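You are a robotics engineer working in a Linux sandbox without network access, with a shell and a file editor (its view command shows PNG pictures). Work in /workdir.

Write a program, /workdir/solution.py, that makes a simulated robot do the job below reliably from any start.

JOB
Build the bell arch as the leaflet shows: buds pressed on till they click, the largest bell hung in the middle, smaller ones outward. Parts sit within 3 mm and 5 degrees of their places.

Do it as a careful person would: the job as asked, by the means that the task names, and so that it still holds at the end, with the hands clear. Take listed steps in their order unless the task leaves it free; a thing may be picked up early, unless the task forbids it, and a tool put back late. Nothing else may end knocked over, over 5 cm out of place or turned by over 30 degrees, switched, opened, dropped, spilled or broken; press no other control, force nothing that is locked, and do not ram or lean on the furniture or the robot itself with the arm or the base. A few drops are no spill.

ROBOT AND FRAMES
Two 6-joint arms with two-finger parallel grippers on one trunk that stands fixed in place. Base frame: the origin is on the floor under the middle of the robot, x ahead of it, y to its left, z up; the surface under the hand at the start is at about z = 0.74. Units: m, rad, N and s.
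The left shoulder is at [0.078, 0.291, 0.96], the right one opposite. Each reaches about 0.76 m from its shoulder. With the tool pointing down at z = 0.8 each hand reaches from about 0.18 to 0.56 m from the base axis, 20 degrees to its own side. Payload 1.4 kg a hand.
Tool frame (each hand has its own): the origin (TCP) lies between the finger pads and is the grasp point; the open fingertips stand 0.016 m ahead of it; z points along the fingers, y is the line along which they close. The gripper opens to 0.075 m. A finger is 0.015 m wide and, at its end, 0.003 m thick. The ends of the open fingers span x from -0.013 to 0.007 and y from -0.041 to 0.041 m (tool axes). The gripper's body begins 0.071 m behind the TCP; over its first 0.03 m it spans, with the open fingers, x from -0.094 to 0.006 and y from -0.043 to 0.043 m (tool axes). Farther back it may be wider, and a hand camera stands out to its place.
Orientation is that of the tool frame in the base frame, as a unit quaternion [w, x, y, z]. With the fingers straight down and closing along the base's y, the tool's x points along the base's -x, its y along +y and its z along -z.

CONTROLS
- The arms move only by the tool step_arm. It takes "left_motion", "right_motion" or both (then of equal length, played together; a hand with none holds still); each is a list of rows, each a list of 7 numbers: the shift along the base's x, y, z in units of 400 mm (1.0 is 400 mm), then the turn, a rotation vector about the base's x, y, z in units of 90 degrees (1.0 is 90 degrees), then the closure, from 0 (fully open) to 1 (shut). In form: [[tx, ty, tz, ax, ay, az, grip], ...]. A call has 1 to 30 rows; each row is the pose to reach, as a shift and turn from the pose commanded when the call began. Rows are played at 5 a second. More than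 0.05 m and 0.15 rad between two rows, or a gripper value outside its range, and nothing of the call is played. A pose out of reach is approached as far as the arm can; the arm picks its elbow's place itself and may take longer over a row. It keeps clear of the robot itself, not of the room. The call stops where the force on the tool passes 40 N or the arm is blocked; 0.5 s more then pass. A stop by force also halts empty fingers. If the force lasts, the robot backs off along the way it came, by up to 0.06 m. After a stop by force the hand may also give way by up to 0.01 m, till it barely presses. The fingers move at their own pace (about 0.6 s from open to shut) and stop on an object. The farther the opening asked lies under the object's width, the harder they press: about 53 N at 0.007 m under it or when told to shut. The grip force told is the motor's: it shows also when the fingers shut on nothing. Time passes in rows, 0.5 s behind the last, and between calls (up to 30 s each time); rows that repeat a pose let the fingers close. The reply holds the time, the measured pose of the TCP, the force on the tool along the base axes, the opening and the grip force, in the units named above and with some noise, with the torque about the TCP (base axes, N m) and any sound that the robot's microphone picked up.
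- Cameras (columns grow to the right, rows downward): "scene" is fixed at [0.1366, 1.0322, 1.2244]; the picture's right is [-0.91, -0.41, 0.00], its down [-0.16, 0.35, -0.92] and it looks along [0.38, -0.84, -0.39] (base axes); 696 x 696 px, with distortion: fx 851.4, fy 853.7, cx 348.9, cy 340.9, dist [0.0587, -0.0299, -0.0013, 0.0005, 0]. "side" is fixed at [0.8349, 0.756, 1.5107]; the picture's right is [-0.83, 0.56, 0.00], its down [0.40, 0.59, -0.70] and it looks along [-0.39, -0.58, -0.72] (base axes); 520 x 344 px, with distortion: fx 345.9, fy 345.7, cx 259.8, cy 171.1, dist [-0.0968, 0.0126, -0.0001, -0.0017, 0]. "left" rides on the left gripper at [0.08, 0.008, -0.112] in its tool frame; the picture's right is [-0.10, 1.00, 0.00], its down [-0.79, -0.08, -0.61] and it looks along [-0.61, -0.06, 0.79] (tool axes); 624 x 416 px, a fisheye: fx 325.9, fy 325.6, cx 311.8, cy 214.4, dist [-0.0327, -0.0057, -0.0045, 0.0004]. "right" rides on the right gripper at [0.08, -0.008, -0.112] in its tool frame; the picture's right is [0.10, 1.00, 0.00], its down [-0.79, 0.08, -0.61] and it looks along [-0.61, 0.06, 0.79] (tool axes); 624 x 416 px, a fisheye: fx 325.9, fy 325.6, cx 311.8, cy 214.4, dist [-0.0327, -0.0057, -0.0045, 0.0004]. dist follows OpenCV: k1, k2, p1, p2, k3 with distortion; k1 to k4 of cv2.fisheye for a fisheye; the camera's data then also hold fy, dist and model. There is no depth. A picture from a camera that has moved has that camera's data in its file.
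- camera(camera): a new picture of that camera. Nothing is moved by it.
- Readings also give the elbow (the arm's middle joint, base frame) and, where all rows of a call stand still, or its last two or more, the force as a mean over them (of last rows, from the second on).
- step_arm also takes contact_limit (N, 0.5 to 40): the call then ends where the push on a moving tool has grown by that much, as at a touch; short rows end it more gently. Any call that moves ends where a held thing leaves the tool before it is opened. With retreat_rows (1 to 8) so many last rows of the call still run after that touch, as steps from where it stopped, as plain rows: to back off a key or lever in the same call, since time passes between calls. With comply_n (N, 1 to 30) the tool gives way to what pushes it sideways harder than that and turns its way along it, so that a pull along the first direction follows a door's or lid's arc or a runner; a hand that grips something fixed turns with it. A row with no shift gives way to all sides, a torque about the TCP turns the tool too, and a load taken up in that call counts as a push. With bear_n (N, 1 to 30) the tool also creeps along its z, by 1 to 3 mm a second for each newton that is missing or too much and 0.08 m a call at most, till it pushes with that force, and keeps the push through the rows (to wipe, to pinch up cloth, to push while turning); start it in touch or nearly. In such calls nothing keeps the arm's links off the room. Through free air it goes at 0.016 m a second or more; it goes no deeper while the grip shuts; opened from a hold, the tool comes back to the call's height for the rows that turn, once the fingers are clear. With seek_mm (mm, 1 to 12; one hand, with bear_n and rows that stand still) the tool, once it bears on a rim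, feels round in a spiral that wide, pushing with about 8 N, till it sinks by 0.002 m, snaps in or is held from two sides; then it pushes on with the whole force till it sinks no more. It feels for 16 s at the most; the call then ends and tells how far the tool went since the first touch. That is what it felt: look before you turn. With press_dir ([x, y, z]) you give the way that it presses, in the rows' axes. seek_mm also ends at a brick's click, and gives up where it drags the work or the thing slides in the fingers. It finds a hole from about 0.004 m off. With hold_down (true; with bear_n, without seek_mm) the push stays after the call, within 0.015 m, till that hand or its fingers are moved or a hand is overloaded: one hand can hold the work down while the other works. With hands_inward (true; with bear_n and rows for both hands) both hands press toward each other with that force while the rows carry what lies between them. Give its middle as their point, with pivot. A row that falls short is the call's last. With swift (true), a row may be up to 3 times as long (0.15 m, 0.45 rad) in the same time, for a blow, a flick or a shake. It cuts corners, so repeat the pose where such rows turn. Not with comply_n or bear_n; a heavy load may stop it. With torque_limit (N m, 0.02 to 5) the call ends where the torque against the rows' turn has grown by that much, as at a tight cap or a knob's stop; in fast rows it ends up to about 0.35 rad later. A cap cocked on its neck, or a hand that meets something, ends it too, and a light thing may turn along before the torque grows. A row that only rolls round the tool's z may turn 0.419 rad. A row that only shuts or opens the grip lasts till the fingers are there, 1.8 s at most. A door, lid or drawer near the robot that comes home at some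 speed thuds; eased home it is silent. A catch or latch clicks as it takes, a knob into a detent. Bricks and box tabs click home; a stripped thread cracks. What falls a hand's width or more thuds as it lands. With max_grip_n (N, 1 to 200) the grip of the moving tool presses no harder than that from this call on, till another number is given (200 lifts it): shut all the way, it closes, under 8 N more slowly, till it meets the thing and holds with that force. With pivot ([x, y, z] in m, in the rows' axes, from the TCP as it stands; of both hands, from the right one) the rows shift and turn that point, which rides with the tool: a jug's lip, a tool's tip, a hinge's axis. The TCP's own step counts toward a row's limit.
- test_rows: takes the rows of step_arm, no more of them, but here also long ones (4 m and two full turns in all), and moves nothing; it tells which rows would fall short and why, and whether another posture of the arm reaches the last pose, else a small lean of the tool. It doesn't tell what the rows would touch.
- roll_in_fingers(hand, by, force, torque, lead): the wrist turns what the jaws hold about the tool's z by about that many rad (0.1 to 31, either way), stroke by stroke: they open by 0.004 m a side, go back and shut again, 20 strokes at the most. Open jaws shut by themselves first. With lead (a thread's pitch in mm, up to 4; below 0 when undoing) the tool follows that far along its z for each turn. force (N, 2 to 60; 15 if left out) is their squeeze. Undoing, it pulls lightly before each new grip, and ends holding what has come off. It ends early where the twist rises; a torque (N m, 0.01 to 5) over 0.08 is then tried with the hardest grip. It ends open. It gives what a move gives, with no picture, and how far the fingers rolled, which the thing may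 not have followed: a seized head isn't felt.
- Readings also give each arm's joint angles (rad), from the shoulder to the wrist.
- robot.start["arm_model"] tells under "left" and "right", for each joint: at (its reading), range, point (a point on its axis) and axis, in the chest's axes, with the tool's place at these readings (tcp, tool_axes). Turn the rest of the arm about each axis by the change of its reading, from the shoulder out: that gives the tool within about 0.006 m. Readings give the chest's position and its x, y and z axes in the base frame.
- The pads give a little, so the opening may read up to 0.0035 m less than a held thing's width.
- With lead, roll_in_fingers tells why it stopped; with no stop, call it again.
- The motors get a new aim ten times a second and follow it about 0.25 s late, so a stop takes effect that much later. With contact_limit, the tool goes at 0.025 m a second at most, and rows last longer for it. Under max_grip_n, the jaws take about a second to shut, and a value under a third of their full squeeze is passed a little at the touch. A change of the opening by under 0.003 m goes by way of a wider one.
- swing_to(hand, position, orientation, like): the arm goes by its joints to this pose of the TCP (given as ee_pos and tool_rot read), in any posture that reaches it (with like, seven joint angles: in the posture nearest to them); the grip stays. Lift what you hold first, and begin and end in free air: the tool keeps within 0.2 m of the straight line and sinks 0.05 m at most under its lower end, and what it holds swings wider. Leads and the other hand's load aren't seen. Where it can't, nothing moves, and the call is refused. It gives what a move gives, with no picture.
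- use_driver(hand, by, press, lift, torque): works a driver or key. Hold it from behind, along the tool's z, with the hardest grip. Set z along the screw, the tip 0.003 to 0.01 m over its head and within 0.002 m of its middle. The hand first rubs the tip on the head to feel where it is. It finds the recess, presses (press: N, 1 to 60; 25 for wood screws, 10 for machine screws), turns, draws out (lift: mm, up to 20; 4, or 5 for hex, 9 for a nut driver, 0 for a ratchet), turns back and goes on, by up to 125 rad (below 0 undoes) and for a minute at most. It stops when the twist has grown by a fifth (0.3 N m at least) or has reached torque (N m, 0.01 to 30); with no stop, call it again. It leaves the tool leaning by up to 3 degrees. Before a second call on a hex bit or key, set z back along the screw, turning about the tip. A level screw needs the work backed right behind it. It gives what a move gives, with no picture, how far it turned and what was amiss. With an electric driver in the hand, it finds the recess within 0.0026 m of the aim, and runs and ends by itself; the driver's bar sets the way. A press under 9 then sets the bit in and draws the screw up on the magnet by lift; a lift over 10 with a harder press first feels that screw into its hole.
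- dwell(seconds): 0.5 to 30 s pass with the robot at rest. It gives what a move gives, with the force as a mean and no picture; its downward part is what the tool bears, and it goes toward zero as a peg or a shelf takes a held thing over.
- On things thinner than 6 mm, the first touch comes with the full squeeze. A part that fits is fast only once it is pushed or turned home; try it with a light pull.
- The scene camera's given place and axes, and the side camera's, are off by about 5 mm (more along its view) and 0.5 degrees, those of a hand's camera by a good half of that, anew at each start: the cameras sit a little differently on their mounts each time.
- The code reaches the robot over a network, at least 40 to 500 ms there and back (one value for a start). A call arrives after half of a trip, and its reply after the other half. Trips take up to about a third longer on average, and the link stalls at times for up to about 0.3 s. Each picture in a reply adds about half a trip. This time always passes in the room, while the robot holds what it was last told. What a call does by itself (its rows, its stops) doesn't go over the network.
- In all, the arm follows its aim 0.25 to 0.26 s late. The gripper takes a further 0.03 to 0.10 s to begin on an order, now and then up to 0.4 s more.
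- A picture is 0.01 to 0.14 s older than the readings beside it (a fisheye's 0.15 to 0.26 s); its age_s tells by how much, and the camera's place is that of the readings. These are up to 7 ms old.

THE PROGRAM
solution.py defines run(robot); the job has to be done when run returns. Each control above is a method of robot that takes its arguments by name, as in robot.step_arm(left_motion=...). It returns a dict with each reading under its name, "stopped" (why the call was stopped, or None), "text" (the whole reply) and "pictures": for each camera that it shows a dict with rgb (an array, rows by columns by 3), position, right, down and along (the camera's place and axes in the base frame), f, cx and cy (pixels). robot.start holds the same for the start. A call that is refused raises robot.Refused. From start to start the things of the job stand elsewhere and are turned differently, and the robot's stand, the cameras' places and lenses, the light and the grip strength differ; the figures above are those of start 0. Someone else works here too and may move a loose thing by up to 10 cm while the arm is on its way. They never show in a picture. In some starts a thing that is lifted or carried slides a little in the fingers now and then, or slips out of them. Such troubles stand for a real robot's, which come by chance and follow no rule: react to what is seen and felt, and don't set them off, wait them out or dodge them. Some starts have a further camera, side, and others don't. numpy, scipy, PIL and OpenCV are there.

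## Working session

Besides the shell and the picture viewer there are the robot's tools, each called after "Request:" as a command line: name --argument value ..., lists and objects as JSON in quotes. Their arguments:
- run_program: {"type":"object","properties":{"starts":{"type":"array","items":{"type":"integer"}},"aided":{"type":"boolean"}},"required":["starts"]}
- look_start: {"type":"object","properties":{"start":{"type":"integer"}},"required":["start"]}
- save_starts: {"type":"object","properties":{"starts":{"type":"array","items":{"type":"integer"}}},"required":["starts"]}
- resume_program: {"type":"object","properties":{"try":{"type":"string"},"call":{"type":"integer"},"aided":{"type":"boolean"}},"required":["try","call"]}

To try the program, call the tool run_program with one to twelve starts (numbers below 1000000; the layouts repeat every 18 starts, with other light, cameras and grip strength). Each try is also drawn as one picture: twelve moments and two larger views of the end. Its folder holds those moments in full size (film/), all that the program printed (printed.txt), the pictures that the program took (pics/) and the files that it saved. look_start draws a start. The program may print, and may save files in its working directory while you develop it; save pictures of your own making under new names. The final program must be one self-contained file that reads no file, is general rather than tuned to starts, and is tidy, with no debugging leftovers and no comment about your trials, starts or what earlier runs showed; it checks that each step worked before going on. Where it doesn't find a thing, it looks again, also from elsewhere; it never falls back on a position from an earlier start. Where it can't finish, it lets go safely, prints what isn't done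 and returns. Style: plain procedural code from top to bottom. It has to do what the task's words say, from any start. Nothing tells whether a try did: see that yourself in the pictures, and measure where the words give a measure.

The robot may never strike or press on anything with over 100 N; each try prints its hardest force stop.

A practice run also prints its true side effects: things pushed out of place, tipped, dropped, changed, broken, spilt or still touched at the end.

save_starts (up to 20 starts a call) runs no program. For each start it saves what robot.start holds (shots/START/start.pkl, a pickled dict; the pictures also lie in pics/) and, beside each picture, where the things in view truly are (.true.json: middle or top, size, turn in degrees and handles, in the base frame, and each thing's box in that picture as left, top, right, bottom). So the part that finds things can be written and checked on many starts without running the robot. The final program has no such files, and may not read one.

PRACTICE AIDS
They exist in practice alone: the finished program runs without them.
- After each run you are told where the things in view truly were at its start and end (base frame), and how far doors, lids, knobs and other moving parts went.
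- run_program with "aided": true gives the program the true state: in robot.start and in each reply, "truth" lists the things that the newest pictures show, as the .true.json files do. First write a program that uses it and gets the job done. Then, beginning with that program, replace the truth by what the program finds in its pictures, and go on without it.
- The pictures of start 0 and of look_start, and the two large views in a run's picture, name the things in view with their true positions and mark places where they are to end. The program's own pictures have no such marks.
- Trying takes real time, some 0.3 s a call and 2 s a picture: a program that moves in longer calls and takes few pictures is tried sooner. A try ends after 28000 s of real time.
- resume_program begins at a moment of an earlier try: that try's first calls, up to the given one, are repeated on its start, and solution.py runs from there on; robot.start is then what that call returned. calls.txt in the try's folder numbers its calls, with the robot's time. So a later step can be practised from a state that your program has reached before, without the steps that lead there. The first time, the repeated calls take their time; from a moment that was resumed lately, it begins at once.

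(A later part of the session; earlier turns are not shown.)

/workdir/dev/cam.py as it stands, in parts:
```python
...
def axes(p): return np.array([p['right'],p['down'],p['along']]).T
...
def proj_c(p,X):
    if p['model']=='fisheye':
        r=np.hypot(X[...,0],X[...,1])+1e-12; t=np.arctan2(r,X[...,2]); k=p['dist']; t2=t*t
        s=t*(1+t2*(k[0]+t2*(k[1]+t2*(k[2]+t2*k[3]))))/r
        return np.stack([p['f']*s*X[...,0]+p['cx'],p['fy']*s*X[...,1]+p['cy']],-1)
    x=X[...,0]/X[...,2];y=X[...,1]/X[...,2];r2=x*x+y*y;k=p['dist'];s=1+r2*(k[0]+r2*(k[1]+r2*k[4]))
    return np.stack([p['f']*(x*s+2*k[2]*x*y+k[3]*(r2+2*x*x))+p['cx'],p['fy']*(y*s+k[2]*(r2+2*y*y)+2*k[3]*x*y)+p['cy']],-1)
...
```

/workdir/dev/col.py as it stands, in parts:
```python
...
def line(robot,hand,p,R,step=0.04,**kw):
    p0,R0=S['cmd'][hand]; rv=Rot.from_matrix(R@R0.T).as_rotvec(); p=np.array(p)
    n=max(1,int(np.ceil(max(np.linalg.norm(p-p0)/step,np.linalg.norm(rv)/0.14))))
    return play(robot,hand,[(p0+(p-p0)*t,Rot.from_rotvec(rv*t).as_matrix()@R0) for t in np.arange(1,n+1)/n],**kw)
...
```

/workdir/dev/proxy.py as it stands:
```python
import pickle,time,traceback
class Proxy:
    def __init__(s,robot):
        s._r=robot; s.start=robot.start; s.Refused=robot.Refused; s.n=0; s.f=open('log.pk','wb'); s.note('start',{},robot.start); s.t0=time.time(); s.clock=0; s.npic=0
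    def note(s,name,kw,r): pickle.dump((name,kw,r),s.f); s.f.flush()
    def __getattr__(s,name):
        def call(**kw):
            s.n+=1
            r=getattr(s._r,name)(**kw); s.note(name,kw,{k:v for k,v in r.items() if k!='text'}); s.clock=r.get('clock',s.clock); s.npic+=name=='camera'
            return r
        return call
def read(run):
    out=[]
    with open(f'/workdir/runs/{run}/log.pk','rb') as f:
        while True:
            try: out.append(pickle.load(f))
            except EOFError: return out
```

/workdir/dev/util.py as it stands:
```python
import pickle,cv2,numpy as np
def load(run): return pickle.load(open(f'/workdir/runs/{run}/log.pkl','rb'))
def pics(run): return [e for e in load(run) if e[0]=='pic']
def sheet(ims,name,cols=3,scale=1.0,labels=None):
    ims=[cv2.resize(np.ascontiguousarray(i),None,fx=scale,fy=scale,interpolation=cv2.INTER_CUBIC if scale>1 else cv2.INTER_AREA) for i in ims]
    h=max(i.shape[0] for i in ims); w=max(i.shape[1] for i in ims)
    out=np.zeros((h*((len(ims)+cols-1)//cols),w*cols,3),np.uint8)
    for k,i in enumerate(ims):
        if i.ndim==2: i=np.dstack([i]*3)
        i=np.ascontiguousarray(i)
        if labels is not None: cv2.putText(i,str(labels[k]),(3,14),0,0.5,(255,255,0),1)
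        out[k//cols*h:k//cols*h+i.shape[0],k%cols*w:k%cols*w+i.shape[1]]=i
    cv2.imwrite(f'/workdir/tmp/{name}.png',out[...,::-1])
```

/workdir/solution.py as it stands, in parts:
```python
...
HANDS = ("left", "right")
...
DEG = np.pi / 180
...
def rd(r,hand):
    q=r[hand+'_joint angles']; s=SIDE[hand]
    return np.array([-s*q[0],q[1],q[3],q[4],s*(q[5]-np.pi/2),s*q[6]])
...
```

Request:
run_program --starts '[9,1,17,15,5]' --aided true

```text
start 9: the program ran to its end; ended at 177 s after 131 calls; force stops 0; side effects: none; picture: runs/004_start9/film.png
truly, at the start (base frame, m): rosewood plinth middle [0.44, 0.066, 0.775], turned -90.0 degrees; turned post middle [0.525, 0.39, 0.847], turned -169.0 degrees; turned post middle [0.419, -0.257, 0.847], turned -163.0 degrees; lintel middle [0.285, 0.066, 0.799], turned -90.0 degrees; tiny brass bell middle [0.27, -0.184, 0.78], turned -90.0 degrees; small brass bell middle [0.291, 0.416, 0.783], turned 71.0 degrees; medium brass bell middle [0.383, -0.316, 0.786], turned -166.0 degrees; large brass bell middle [0.346, 0.337, 0.789], turned -59.0 degrees; medium brass bell middle [0.267, 0.34, 0.786], turned -147.0 degrees; small brass bell middle [0.562, -0.03, 0.765], turned 12.0 degrees; tiny brass bell middle [0.292, -0.334, 0.78], turned -115.0 degrees; brass bud middle [0.221, 0.175, 0.778], turned 178.0 degrees; brass bud middle [0.434, -0.343, 0.778], turned 9.0 degrees; blue felt board middle [0.37, 0.066, 0.755], turned -90.0 degrees
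truly, at the end (base frame, m): rosewood plinth middle [0.44, 0.066, 0.775], turned -90.0 degrees; turned post middle [0.525, 0.39, 0.847], turned -169.0 degrees; turned post middle [0.419, -0.257, 0.847], turned -163.0 degrees; lintel middle [0.285, 0.066, 0.799], turned -90.0 degrees; tiny brass bell middle [0.27, -0.184, 0.78], turned -90.0 degrees; small brass bell middle [0.291, 0.416, 0.783], turned 71.0 degrees; medium brass bell middle [0.383, -0.316, 0.786], turned -166.0 degrees; large brass bell middle [0.346, 0.337, 0.789], turned -59.0 degrees; medium brass bell middle [0.267, 0.34, 0.786], turned -147.0 degrees; small brass bell middle [0.562, -0.03, 0.765], turned 12.0 degrees; tiny brass bell middle [0.292, -0.334, 0.78], turned -115.0 degrees; brass bud middle [0.221, 0.175, 0.778], turned 178.0 degrees; brass bud middle [0.434, -0.343, 0.778], turned 9.0 degrees

start 1: the program ran to its end; ended at 72 s after 42 calls; force stops 0; side effects: none; picture: runs/004_start1/film.png
truly, at the start (base frame, m): rosewood plinth middle [0.446, 0.08, 0.775], turned -87.0 degrees; turned post middle [0.428, 0.489, 0.847], turned -4.0 degrees; turned post middle [0.525, -0.202, 0.847], turned 152.0 degrees; lintel middle [0.292, 0.039, 0.79], turned 93.0 degrees; tiny brass bell middle [0.301, -0.189, 0.78], turned 151.0 degrees; small brass bell middle [0.346, 0.446, 0.783], turned -150.0 degrees; medium brass bell middle [0.417, -0.296, 0.786], turned 168.0 degrees; large brass bell middle [0.577, 0.35, 0.752], turned 75.0 degrees; medium brass bell middle [0.264, 0.414, 0.786], turned -101.0 degrees; small brass bell middle [0.592, -0.063, 0.748], turned -98.0 degrees; tiny brass bell middle [0.362, -0.299, 0.78], turned 160.0 degrees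; brass bud middle [0.234, 0.307, 0.778], turned 89.0 degrees; brass bud middle [0.282, -0.324, 0.778], turned 61.0 degrees; blue felt board middle [0.376, 0.076, 0.755], turned -87.0 degrees
truly, at the end (base frame, m): rosewood plinth middle [0.446, 0.08, 0.775], turned -87.0 degrees; turned post middle [0.428, 0.489, 0.847], turned -4.0 degrees; turned post middle [0.525, -0.202, 0.847], turned 152.0 degrees; lintel middle [0.292, 0.039, 0.79], turned 93.0 degrees; tiny brass bell middle [0.301, -0.189, 0.78], turned 151.0 degrees; small brass bell middle [0.346, 0.446, 0.783], turned -150.0 degrees; medium brass bell middle [0.417, -0.296, 0.786], turned 168.0 degrees; large brass bell middle [0.577, 0.35, 0.752], turned 75.0 degrees; medium brass bell middle [0.264, 0.414, 0.786], turned -101.0 degrees; small brass bell middle [0.592, -0.063, 0.748], turned -98.0 degrees; tiny brass bell middle [0.362, -0.299, 0.78], turned 160.0 degrees; brass bud middle [0.234, 0.307, 0.778], turned 89.0 degrees; brass bud middle [0.282, -0.324, 0.778], turned 61.0 degrees

start 17: the program crashed; ended at 73 s after 37 calls; force stops 0; side effects: none; picture: runs/004_start17/film.png
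truly, at the start (base frame, m): rosewood plinth middle [0.376, 0.201, 0.775], turned -89.0 degrees; turned post middle [0.445, 0.592, 0.847], turned 163.0 degrees; turned post middle [0.519, 0.092, 0.83], turned 34.0 degrees; lintel middle [0.221, 0.199, 0.799], turned -89.0 degrees; tiny brass bell middle [0.193, -0.018, 0.78], turned 54.0 degrees; small brass bell middle [0.244, 0.453, 0.783], turned 79.0 degrees; medium brass bell middle [0.53, -0.178, 0.75], turned -98.0 degrees; large brass bell middle [0.376, 0.693, 0.752], turned 6.0 degrees; medium brass bell middle [0.415, 0.536, 0.786], turned 145.0 degrees; small brass bell middle [0.289, -0.05, 0.783], turned -89.0 degrees; tiny brass bell middle [0.37, -0.155, 0.78], turned -46.0 degrees; brass bud middle [0.335, 0.529, 0.778], turned 33.0 degrees; brass bud middle [0.251, -0.207, 0.778], turned 61.0 degrees; blue felt board middle [0.306, 0.201, 0.755], turned -89.0 degrees; bell arch leaflet middle [0.638, 0.372, 0.873], turned -95.0 degrees
truly, at the end (base frame, m): rosewood plinth middle [0.376, 0.201, 0.775], turned -89.0 degrees; turned post middle [0.445, 0.592, 0.847], turned 163.0 degrees; turned post middle [0.519, 0.092, 0.83], turned 34.0 degrees; lintel middle [0.221, 0.199, 0.799], turned -89.0 degrees; tiny brass bell middle [0.193, -0.018, 0.78], turned 54.0 degrees; small brass bell middle [0.244, 0.453, 0.783], turned 79.0 degrees; medium brass bell middle [0.53, -0.178, 0.75], turned -98.0 degrees; large brass bell middle [0.376, 0.693, 0.752], turned 6.0 degrees; medium brass bell middle [0.415, 0.536, 0.786], turned 145.0 degrees; small brass bell middle [0.289, -0.05, 0.783], turned -89.0 degrees; tiny brass bell middle [0.37, -0.155, 0.78], turned -46.0 degrees; brass bud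 middle [0.335, 0.529, 0.778], turned 33.0 degrees; brass bud middle [0.251, -0.207, 0.778], turned 61.0 degrees; blue felt board middle [0.306, 0.201, 0.755], turned -89.0 degrees; bell arch leaflet middle [0.638, 0.372, 0.873], turned -95.0 degrees
Traceback (most recent call last):
  File "solution.py", line 339, in run
    play(h,timed(h,plan_path(h,cmd[h],solve_joints(h,home[h]),solids+fixed_solids(h),0.075,margin=0.035)))
           ~~~~~^^^^^^^^^^^^^^^^^^^^^^^^^^^^^^^^^^^^^^^^^^^^^^^^^^^^^^^^^^^^^^^^^^^^^^^^^^^^^^^^^^^^^^^^^
  File "solution.py", line 272, in timed
    for a, b in zip(corners[:-1], corners[1:]):
                    ~~~~~~~^^^^^
TypeError: 'NoneType' object is not subscriptable

start 15: the program ran to its end; ended at 107 s after 51 calls; force stops 0; side effects: none; picture: runs/004_start15/film.png
truly, at the start (base frame, m): rosewood plinth middle [0.483, 0.047, 0.775], turned -92.0 degrees; turned post middle [0.514, 0.452, 0.847], turned -35.0 degrees; turned post middle [0.415, -0.351, 0.847], turned 117.0 degrees; lintel middle [0.329, 0.051, 0.799], turned -92.0 degrees; tiny brass bell middle [0.306, -0.198, 0.78], turned -92.0 degrees; small brass bell middle [0.452, 0.442, 0.783], turned -167.0 degrees; medium brass bell middle [0.561, -0.232, 0.786], turned 115.0 degrees; large brass bell middle [0.367, 0.435, 0.789], turned 51.0 degrees; medium brass bell middle [0.399, 0.125, 0.786], turned -105.0 degrees; small brass bell middle [0.284, -0.262, 0.783], turned -158.0 degrees; tiny brass bell middle [0.35, -0.326, 0.78], turned -80.0 degrees; brass bud middle [0.476, 0.345, 0.778], turned -128.0 degrees; brass bud middle [0.547, -0.305, 0.778], turned 36.0 degrees; blue felt board middle [0.413, 0.049, 0.755], turned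 -92.0 degrees
truly, at the end (base frame, m): rosewood plinth middle [0.483, 0.047, 0.775], turned -92.0 degrees; turned post middle [0.514, 0.452, 0.847], turned -35.0 degrees; turned post middle [0.415, -0.351, 0.847], turned 117.0 degrees; lintel middle [0.329, 0.051, 0.799], turned -92.0 degrees; tiny brass bell middle [0.306, -0.198, 0.78], turned -92.0 degrees; small brass bell middle [0.452, 0.442, 0.783], turned -167.0 degrees; medium brass bell middle [0.561, -0.232, 0.786], turned 115.0 degrees; large brass bell middle [0.367, 0.435, 0.789], turned 51.0 degrees; medium brass bell middle [0.399, 0.125, 0.786], turned -105.0 degrees; small brass bell middle [0.284, -0.262, 0.783], turned -158.0 degrees; tiny brass bell middle [0.35, -0.326, 0.78], turned -80.0 degrees; brass bud middle [0.476, 0.345, 0.778], turned -128.0 degrees; brass bud middle [0.547, -0.305, 0.778], turned 36.0 degrees

start 5: the program ran to its end; ended at 114 s after 53 calls; force stops 0; side effects: none; picture: runs/004_start5/film.png
truly, at the start (base frame, m): rosewood plinth middle [0.547, 0.086, 0.775], turned -90.0 degrees; turned post middle [0.473, 0.354, 0.847], turned -161.0 degrees; turned post middle [0.4, -0.321, 0.847], turned 96.0 degrees; lintel middle [0.396, 0.136, 0.79], turned 87.0 degrees; tiny brass bell middle [0.376, -0.164, 0.78], turned -90.0 degrees; small brass bell middle [0.635, 0.383, 0.783], turned -166.0 degrees; medium brass bell middle [0.618, -0.299, 0.786], turned -2.0 degrees; large brass bell middle [0.431, 0.486, 0.789], turned 157.0 degrees; medium brass bell middle [0.342, 0.39, 0.786], turned 34.0 degrees; small brass bell middle [0.631, -0.032, 0.783], turned -33.0 degrees; tiny brass bell middle [0.439, -0.267, 0.78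], turned -114.0 degrees; brass bud middle [0.524, 0.369, 0.778], turned -36.0 degrees; brass bud middle [0.525, -0.188, 0.778], turned 112.0 degrees; blue felt board middle [0.477, 0.086, 0.755], turned -90.0 degrees
truly, at the end (base frame, m): rosewood plinth middle [0.547, 0.086, 0.775], turned -90.0 degrees; turned post middle [0.473, 0.354, 0.847], turned -161.0 degrees; turned post middle [0.4, -0.321, 0.847], turned 96.0 degrees; lintel middle [0.396, 0.136, 0.79], turned 87.0 degrees; tiny brass bell middle [0.376, -0.164, 0.78], turned -90.0 degrees; small brass bell middle [0.635, 0.383, 0.783], turned -166.0 degrees; medium brass bell middle [0.618, -0.299, 0.786], turned -2.0 degrees; large brass bell middle [0.431, 0.486, 0.789], turned 157.0 degrees; medium brass bell middle [0.342, 0.39, 0.786], turned 34.0 degrees; small brass bell middle [0.631, -0.032, 0.783], turned -33.0 degrees; tiny brass bell middle [0.439, -0.267, 0.78], turned -114.0 degrees; brass bud middle [0.524, 0.369, 0.778], turned -36.0 degrees; brass bud middle [0.525, -0.188, 0.778], turned 112.0 degrees
```

```bash
cd /workdir/dev
cat > hyst.py <<'E'
import sys; sys.path.insert(0,'/workdir')
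from solution import *; from proxy import read; from util import *
np.set_printoptions(precision=2,suppress=True,linewidth=160)
L=read('004_start9'); D={h:[] for h in HANDS}
for i,e in enumerate(L):
    if e[0]=='cmd':
        h=e[1]['hand']; r=L[i-1][2]; D[h].append((e[2],rd(r,h),r['clock']))
    if e[0]=='dwell': print(rd(e[2],'left')/DEG,rd(e[2],'right')/DEG)
im=np.full((600,1800,3),255,np.uint8)
for a,h in enumerate(HANDS):
    C=np.array([d[0] for d in D[h][:40]]);M=np.array([d[1] for d in D[h][:40]]); c0=D[h][40][0]
    for j in range(6):
        s=[0.1,.25,.25,.25,.25,.5][j]*DEG*12
        P=np.c_[(C[:,j]-c0[j])/s*150+150+300*j,150+300*a-(M[:,j]-c0[j])/s*150].astype(np.int32)
        cv2.polylines(im,[P],False,(0,0,255)); [cv2.circle(im,tuple(int(v) for v in p),2,(255,0,0),-1) for p in P]
        cv2.line(im,(300*j,300*a+300),(300*j+300,300*a),(180,180,180))
print(np.diff([d[2] for d in D['left'][:5]]))
sheet([im],'a',1,0.8)
E
python3 hyst.py
```

```text
[32.49 -0.11 88.12 78.38  0.41  0.17] [-32.03  -1.2   86.57  77.12   0.39   2.81]
[32.49  0.   88.18 78.38  0.41  0.17] [-32.03  -1.2   86.57  77.12   0.39   2.81]
[32.49  0.   88.18 78.38  0.41  0.17] [-32.03  -1.2   86.57  77.12   0.39   2.92]
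[32.31 -0.29 86.97 78.21 -0.5  -2.98] [-31.63  -0.29  88.41  78.5    2.22   6.42]
[32.31 -0.4  86.97 78.21 -0.5  -2.98] [-31.51  -0.29  88.41  78.5    2.22   6.42]
[32.31 -0.4  86.97 78.21 -0.5  -2.98] [-31.51  -0.29  88.41  78.5    2.22   6.42]
[0.9 1.  0.9 1. ]
```

View /workdir/tmp/a.png

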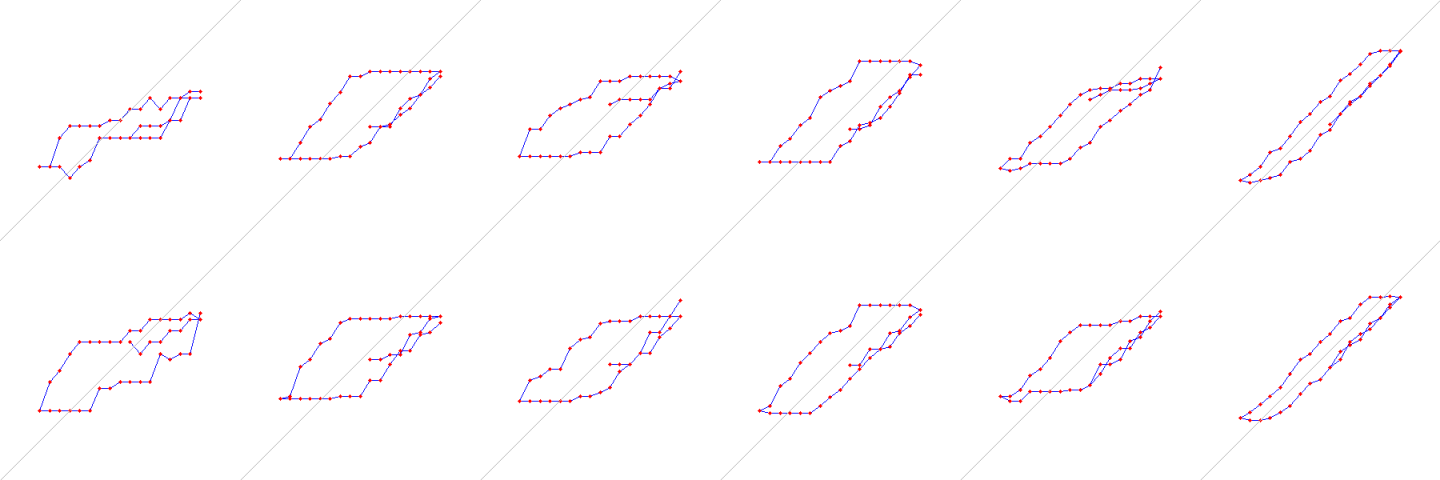

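```bash
cd /workdir/dev
cat > closeups.py <<'E'
from util import *; from cam import *; from proxy import read
def shots(run):
    L=read(run); out=[]
    for i,e in enumerate(L):
        if e[0]=='aim':
            h=L[i+1][1]['camera']; out.append((e[2],h,L[i+1][2]['pictures'][h],L[i-2][2]))
    return out
if __name__=='__main__':
    ims=[];lab=[]
    for run in ['004_start9','004_start1','004_start17','004_start15','004_start5']:
        for k,(t,h,p,r) in enumerate(shots(run)):
            if 'brass' not in t['name']: continue
            uv=proj_c(p,(np.array(t['centre'])-p['position'])@axes(p)).astype(int)
            im=np.pad(p['rgb'],((110,110),(110,110),(0,0)))[uv[1]+15:uv[1]+205,uv[0]+15:uv[0]+205][::-1,::-1]
            ims.append(im); lab.append(f"{run[9:]} {k} {t['name'][:5]}")
    print(len(ims)); sheet(ims[:60],'a',10,1,lab)
E
python3 closeups.py
```

```text
26
```

View /workdir/tmp/a.png

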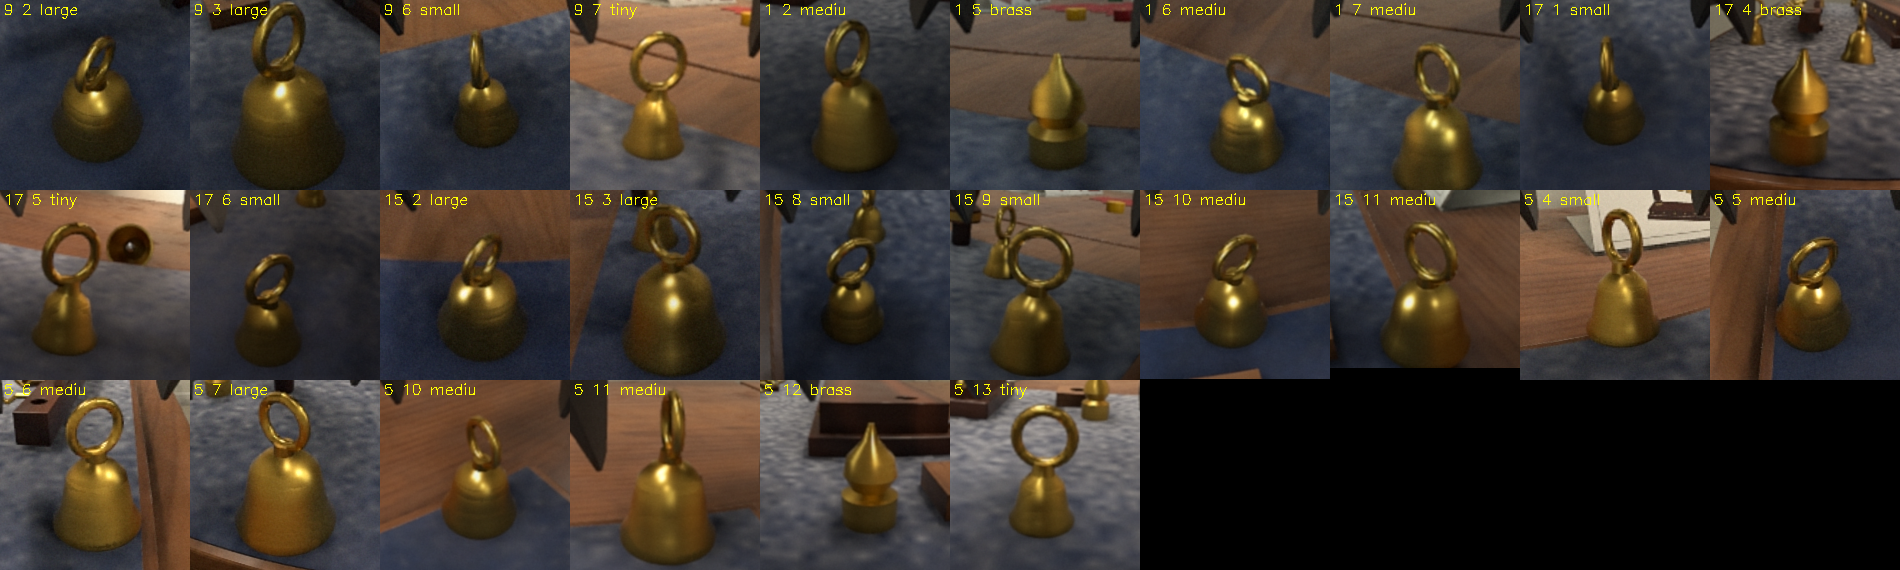

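```bash
cd /workdir/dev && python3 - <<'E'
from closeups import *
ims=[];lab=[]
for run in ['004_start9','004_start1','004_start17','004_start15','004_start5']:
    for k,(t,h,p,r) in enumerate(shots(run)):
        if 'brass' in t['name']: continue
        ims.append((255*(p['rgb'][::-1,::-1]/255.)**0.8).astype(np.uint8)[100:]); lab.append(f"{run[9:]} {k} {t['name'][:8]}")
print(len(ims)); sheet(ims,'a',5,0.62,lab)
E
```

```text
35
```

View /workdir/tmp/a.png

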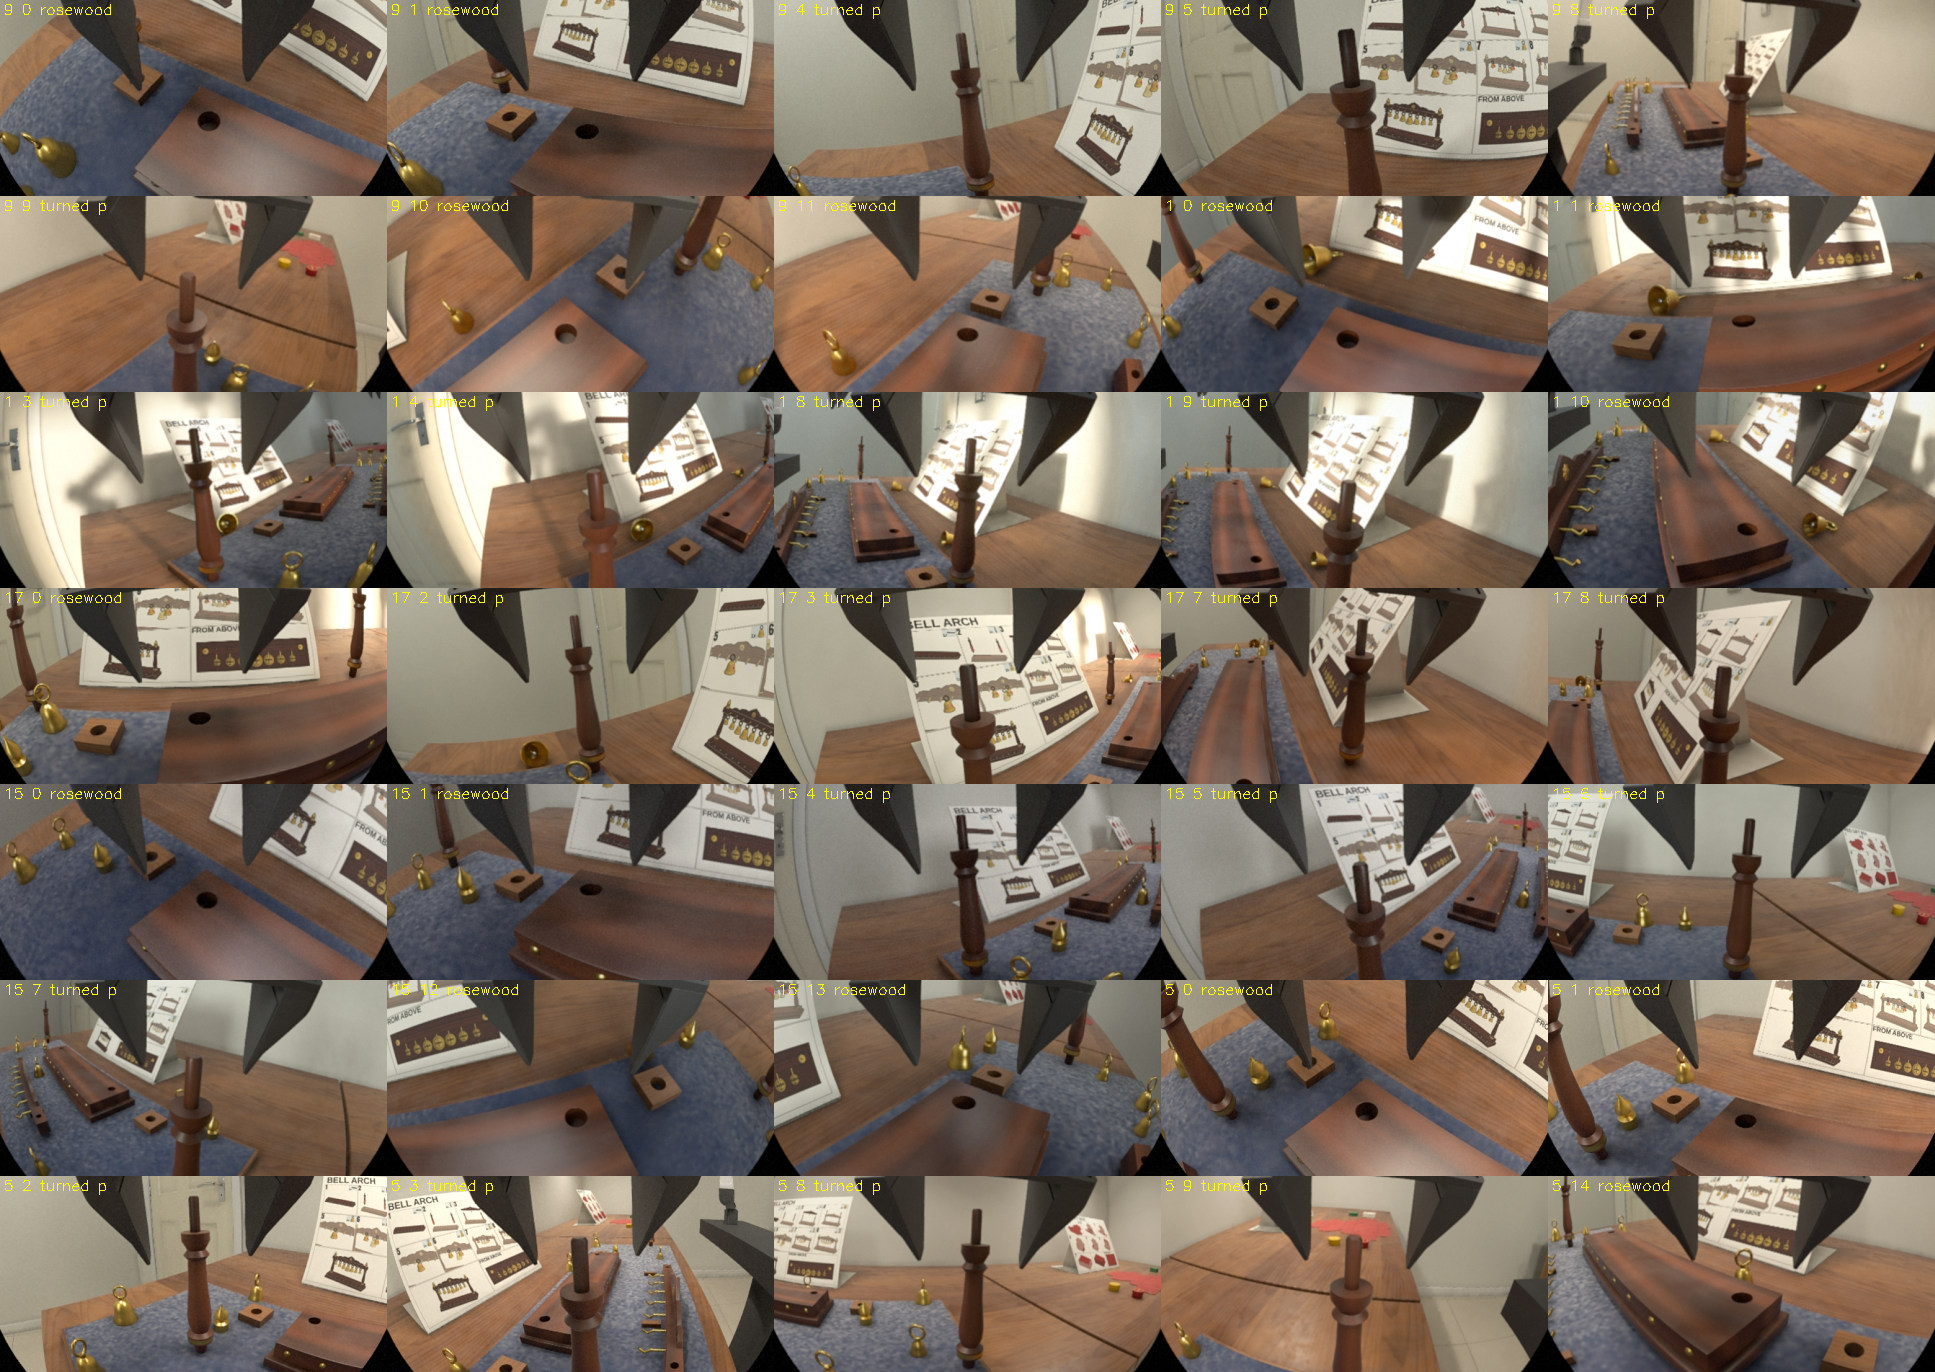

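```bash
cd /workdir/dev && python3 - <<'E'
from closeups import *
def rect(p,c,w,h,res,step=5):
    c=np.array(c); v=c-p['position']; print('elev',np.degrees(np.arcsin(-v[2]/np.linalg.norm(v))),np.linalg.norm(v)); v[2]=0; v/=np.linalg.norm(v); e=np.array([v[1],-v[0],0])
    a,b=np.meshgrid(np.arange(-w,w,res),np.arange(h,-h,-res))
    uv=proj_c(p,(c+(a[...,None]*e+b[...,None]*[0,0,1])/1000-p['position'])@axes(p)).astype(np.float32)
    im=cv2.remap((255*(p['rgb']/255.)**0.7).astype(np.uint8),uv[...,0],uv[...,1],cv2.INTER_CUBIC)
    for x in range(-w,w,step):
        for y in range(-h,h,step): cv2.circle(im,(int((x+w)/res),int((y+h)/res)),1 if x%10 or y%10 else 2,(0,255,255),-1)
    return im
ims=[]
for run,k in [('004_start1',5),('004_start5',13),('004_start15',9),('004_start5',6),('004_start5',7)]:
    t,h,p,r=shots(run)[k]; ims.append(rect(p,t['centre'],30,40,0.16))
sheet(ims,'a',5)
ims=[]
p=pickle.load(open('../shots/0/start.pkl','rb'))['pictures']['scene']; ims.append(rect(p,[0.562,0.586,0.847],30,100,0.2))
p=pickle.load(open('../shots/15/start.pkl','rb'))['pictures']['scene']; ims.append(rect(p,[0.514,0.452,0.847],30,100,0.2))
for run,k in [('004_start5',2),('004_start15',6),('004_start17',3)]:
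    t,h,p,r=shots(run)[k]; ims.append(rect(p,t['centre'],30,100,0.2))
sheet(ims,'b',5)
E
```

```text
elev 20.75806945076147 0.11539891680600818
elev 24.1589330188823 0.10873040053269369
elev 21.36563773833992 0.11473482470462049
elev 32.073080823970194 0.11450082969131707
elev 38.32251900665982 0.11756406763973423
elev 31.473952884390968 0.7228349465818598
elev 34.41895946315916 0.5673696061651523
elev 24.336958397634238 0.20310497285886428
elev 21.188031525466656 0.20197559258484674
elev 39.92524712905479 0.1593985257146377
```

View /workdir/tmp/a.png

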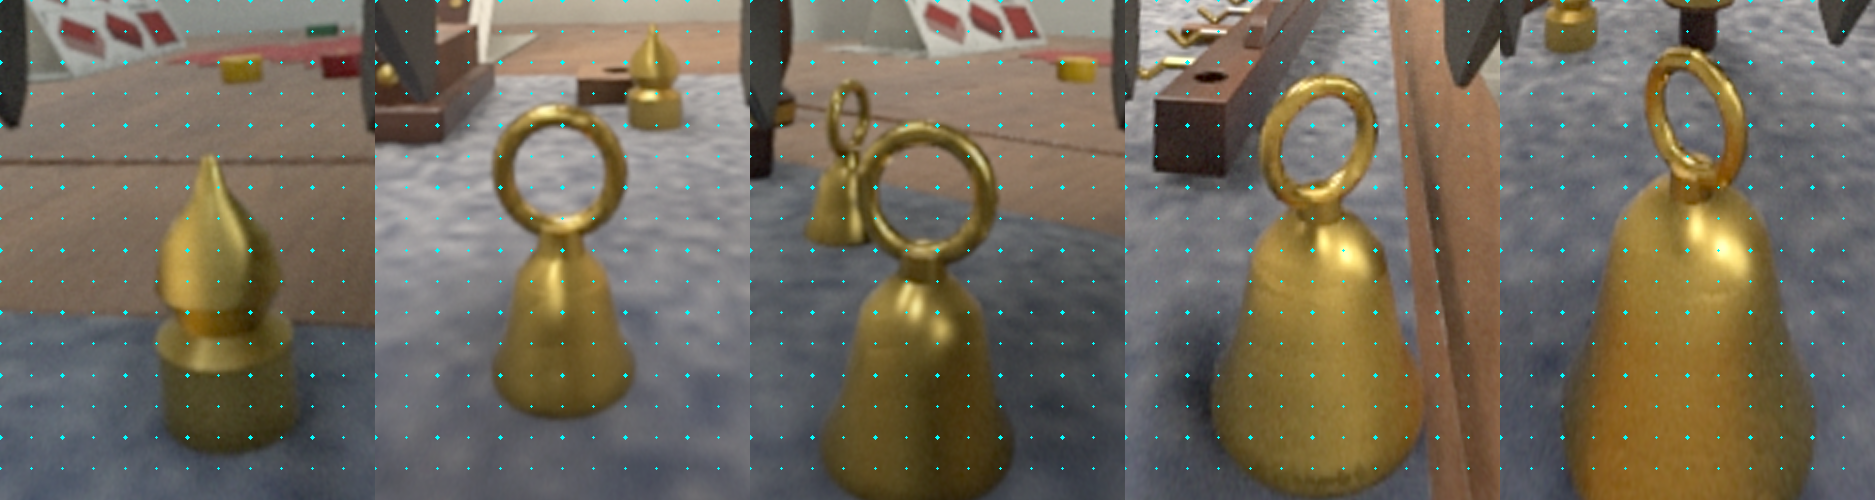

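View /workdir/tmp/b.png

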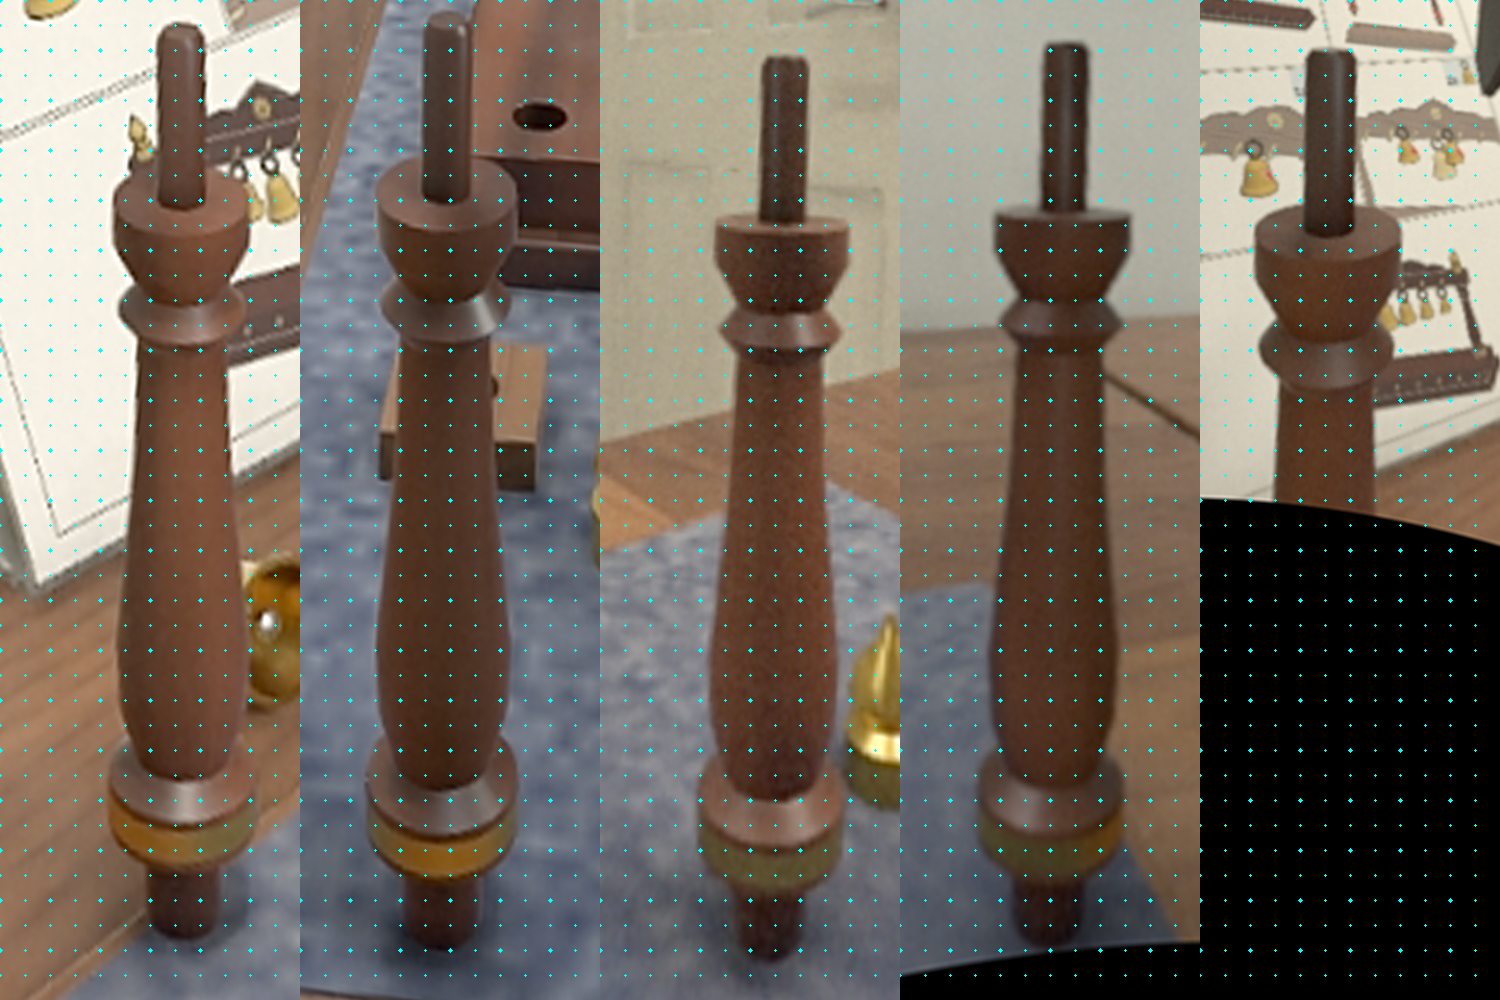

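```bash
cd /workdir/dev && python3 - <<'E'
from util import *; from cam import *; from kin import *
name='003_start9'
P=[e for e in pics(name) if e[1] in SIGN]; B=pickle.load(open(f'/workdir/tmp/ba_{name}.pkl','rb'))
X=B['X']; print(np.histogram(X[:,2],np.arange(0.73,0.81,0.003)))
def ortho(ks,o,e1,e2,a0,a1,b0,b1,res,step=10):
    a,b=np.meshgrid(np.arange(a0,a1,res),np.arange(b0,b1,res)); W=np.array(o)+(a[...,None]*np.array(e1)+b[...,None]*np.array(e2))/1000
    acc=[]
    for k in ks:
        p=P[k][2]; uv=proj_c(p,(W-B['C'][k])@B['R'][k]).astype(np.float32)
        im=cv2.remap((255*(p['rgb']/255.)**0.7).astype(np.float32),uv[...,0],uv[...,1],cv2.INTER_CUBIC)
        im[(uv[...,1]>175)|(uv[...,1]<2)|(np.hypot(uv[...,0]-312,uv[...,1]-214)>320)]=np.nan; acc.append(im)
    im=np.nan_to_num(np.nanmedian(acc,0)).clip(0,255).astype(np.uint8)
    for x in range(a0,a1,step):
        for y in range(b0,b1,step): cv2.circle(im,(int((x-a0)/res),int((y-b0)/res)),(0 if x%50 or y%50 else 2),(0,255,255) if x and y else (255,0,0),-1)
    return im
import warnings; warnings.simplefilter('ignore')
ks=[k for k in range(44) if k not in(22,29,33)]
sheet([ortho(ks,(0.37,0.066,0.758),(0,1,0),(1,0,0),-450,450,-180,180,0.5),ortho(ks,(0.37,0.066,0.793),(0,1,0),(1,0,0),-450,450,-150,150,0.5)],'a',1)
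p=pickle.load(open('../shots/15/start.pkl','rb'))['pictures']['scene']['rgb'];q=pickle.load(open('../shots/0/start.pkl','rb'))['pictures']['scene']['rgb']
r=pickle.load(open('../shots/12/start.pkl','rb'))['pictures']['scene']['rgb']
sheet([p[310:490,220:470],q[340:520,360:610],r[310:490,200:450]],'b',3,2.6)
E
```

```text
bash:  1655 Killed                     python3 - <<'E'
from util import *; from cam import *; from kin import *
name='003_start9'
P=[e for e in pics(name) if e[1] in SIGN]; B=pickle.load(open(f'/workdir/tmp/ba_{name}.pkl','rb'))
X=B['X']; print(np.histogram(X[:,2],np.arange(0.73,0.81,0.003)))
def ortho(ks,o,e1,e2,a0,a1,b0,b1,res,step=10):
    a,b=np.meshgrid(np.arange(a0,a1,res),np.arange(b0,b1,res)); W=np.array(o)+(a[...,None]*np.array(e1)+b[...,None]*np.array(e2))/1000
    acc=[]
    for k in ks:
        p=P[k][2]; uv=proj_c(p,(W-B['C'][k])@B['R'][k]).astype(np.float32)
        im=cv2.remap((255*(p['rgb']/255.)**0.7).astype(np.float32),uv[...,0],uv[...,1],cv2.INTER_CUBIC)
        im[(uv[...,1]>175)|(uv[...,1]<2)|(np.hypot(uv[...,0]-312,uv[...,1]-214)>320)]=np.nan; acc.append(im)
    im=np.nan_to_num(np.nanmedian(acc,0)).clip(0,255).astype(np.uint8)
    for x in range(a0,a1,step):
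        for y in range(b0,b1,step): cv2.circle(im,(int((x-a0)/res),int((y-b0)/res)),(0 if x%50 or y%50 else 2),(0,255,255) if x and y else (255,0,0),-1)
    return im
import warnings; warnings.simplefilter('ignore')
ks=[k for k in range(44) if k not in(22,29,33)]
sheet([ortho(ks,(0.37,0.066,0.758),(0,1,0),(1,0,0),-450,450,-180,180,0.5),ortho(ks,(0.37,0.066,0.793),(0,1,0),(1,0,0),-450,450,-150,150,0.5)],'a',1)
p=pickle.load(open('../shots/15/start.pkl','rb'))['pictures']['scene']['rgb'];q=pickle.load(open('../shots/0/start.pkl','rb'))['pictures']['scene']['rgb']
r=pickle.load(open('../shots/12/start.pkl','rb'))['pictures']['scene']['rgb']
sheet([p[310:490,220:470],q[340:520,360:610],r[310:490,200:450]],'b',3,2.6)
E
```

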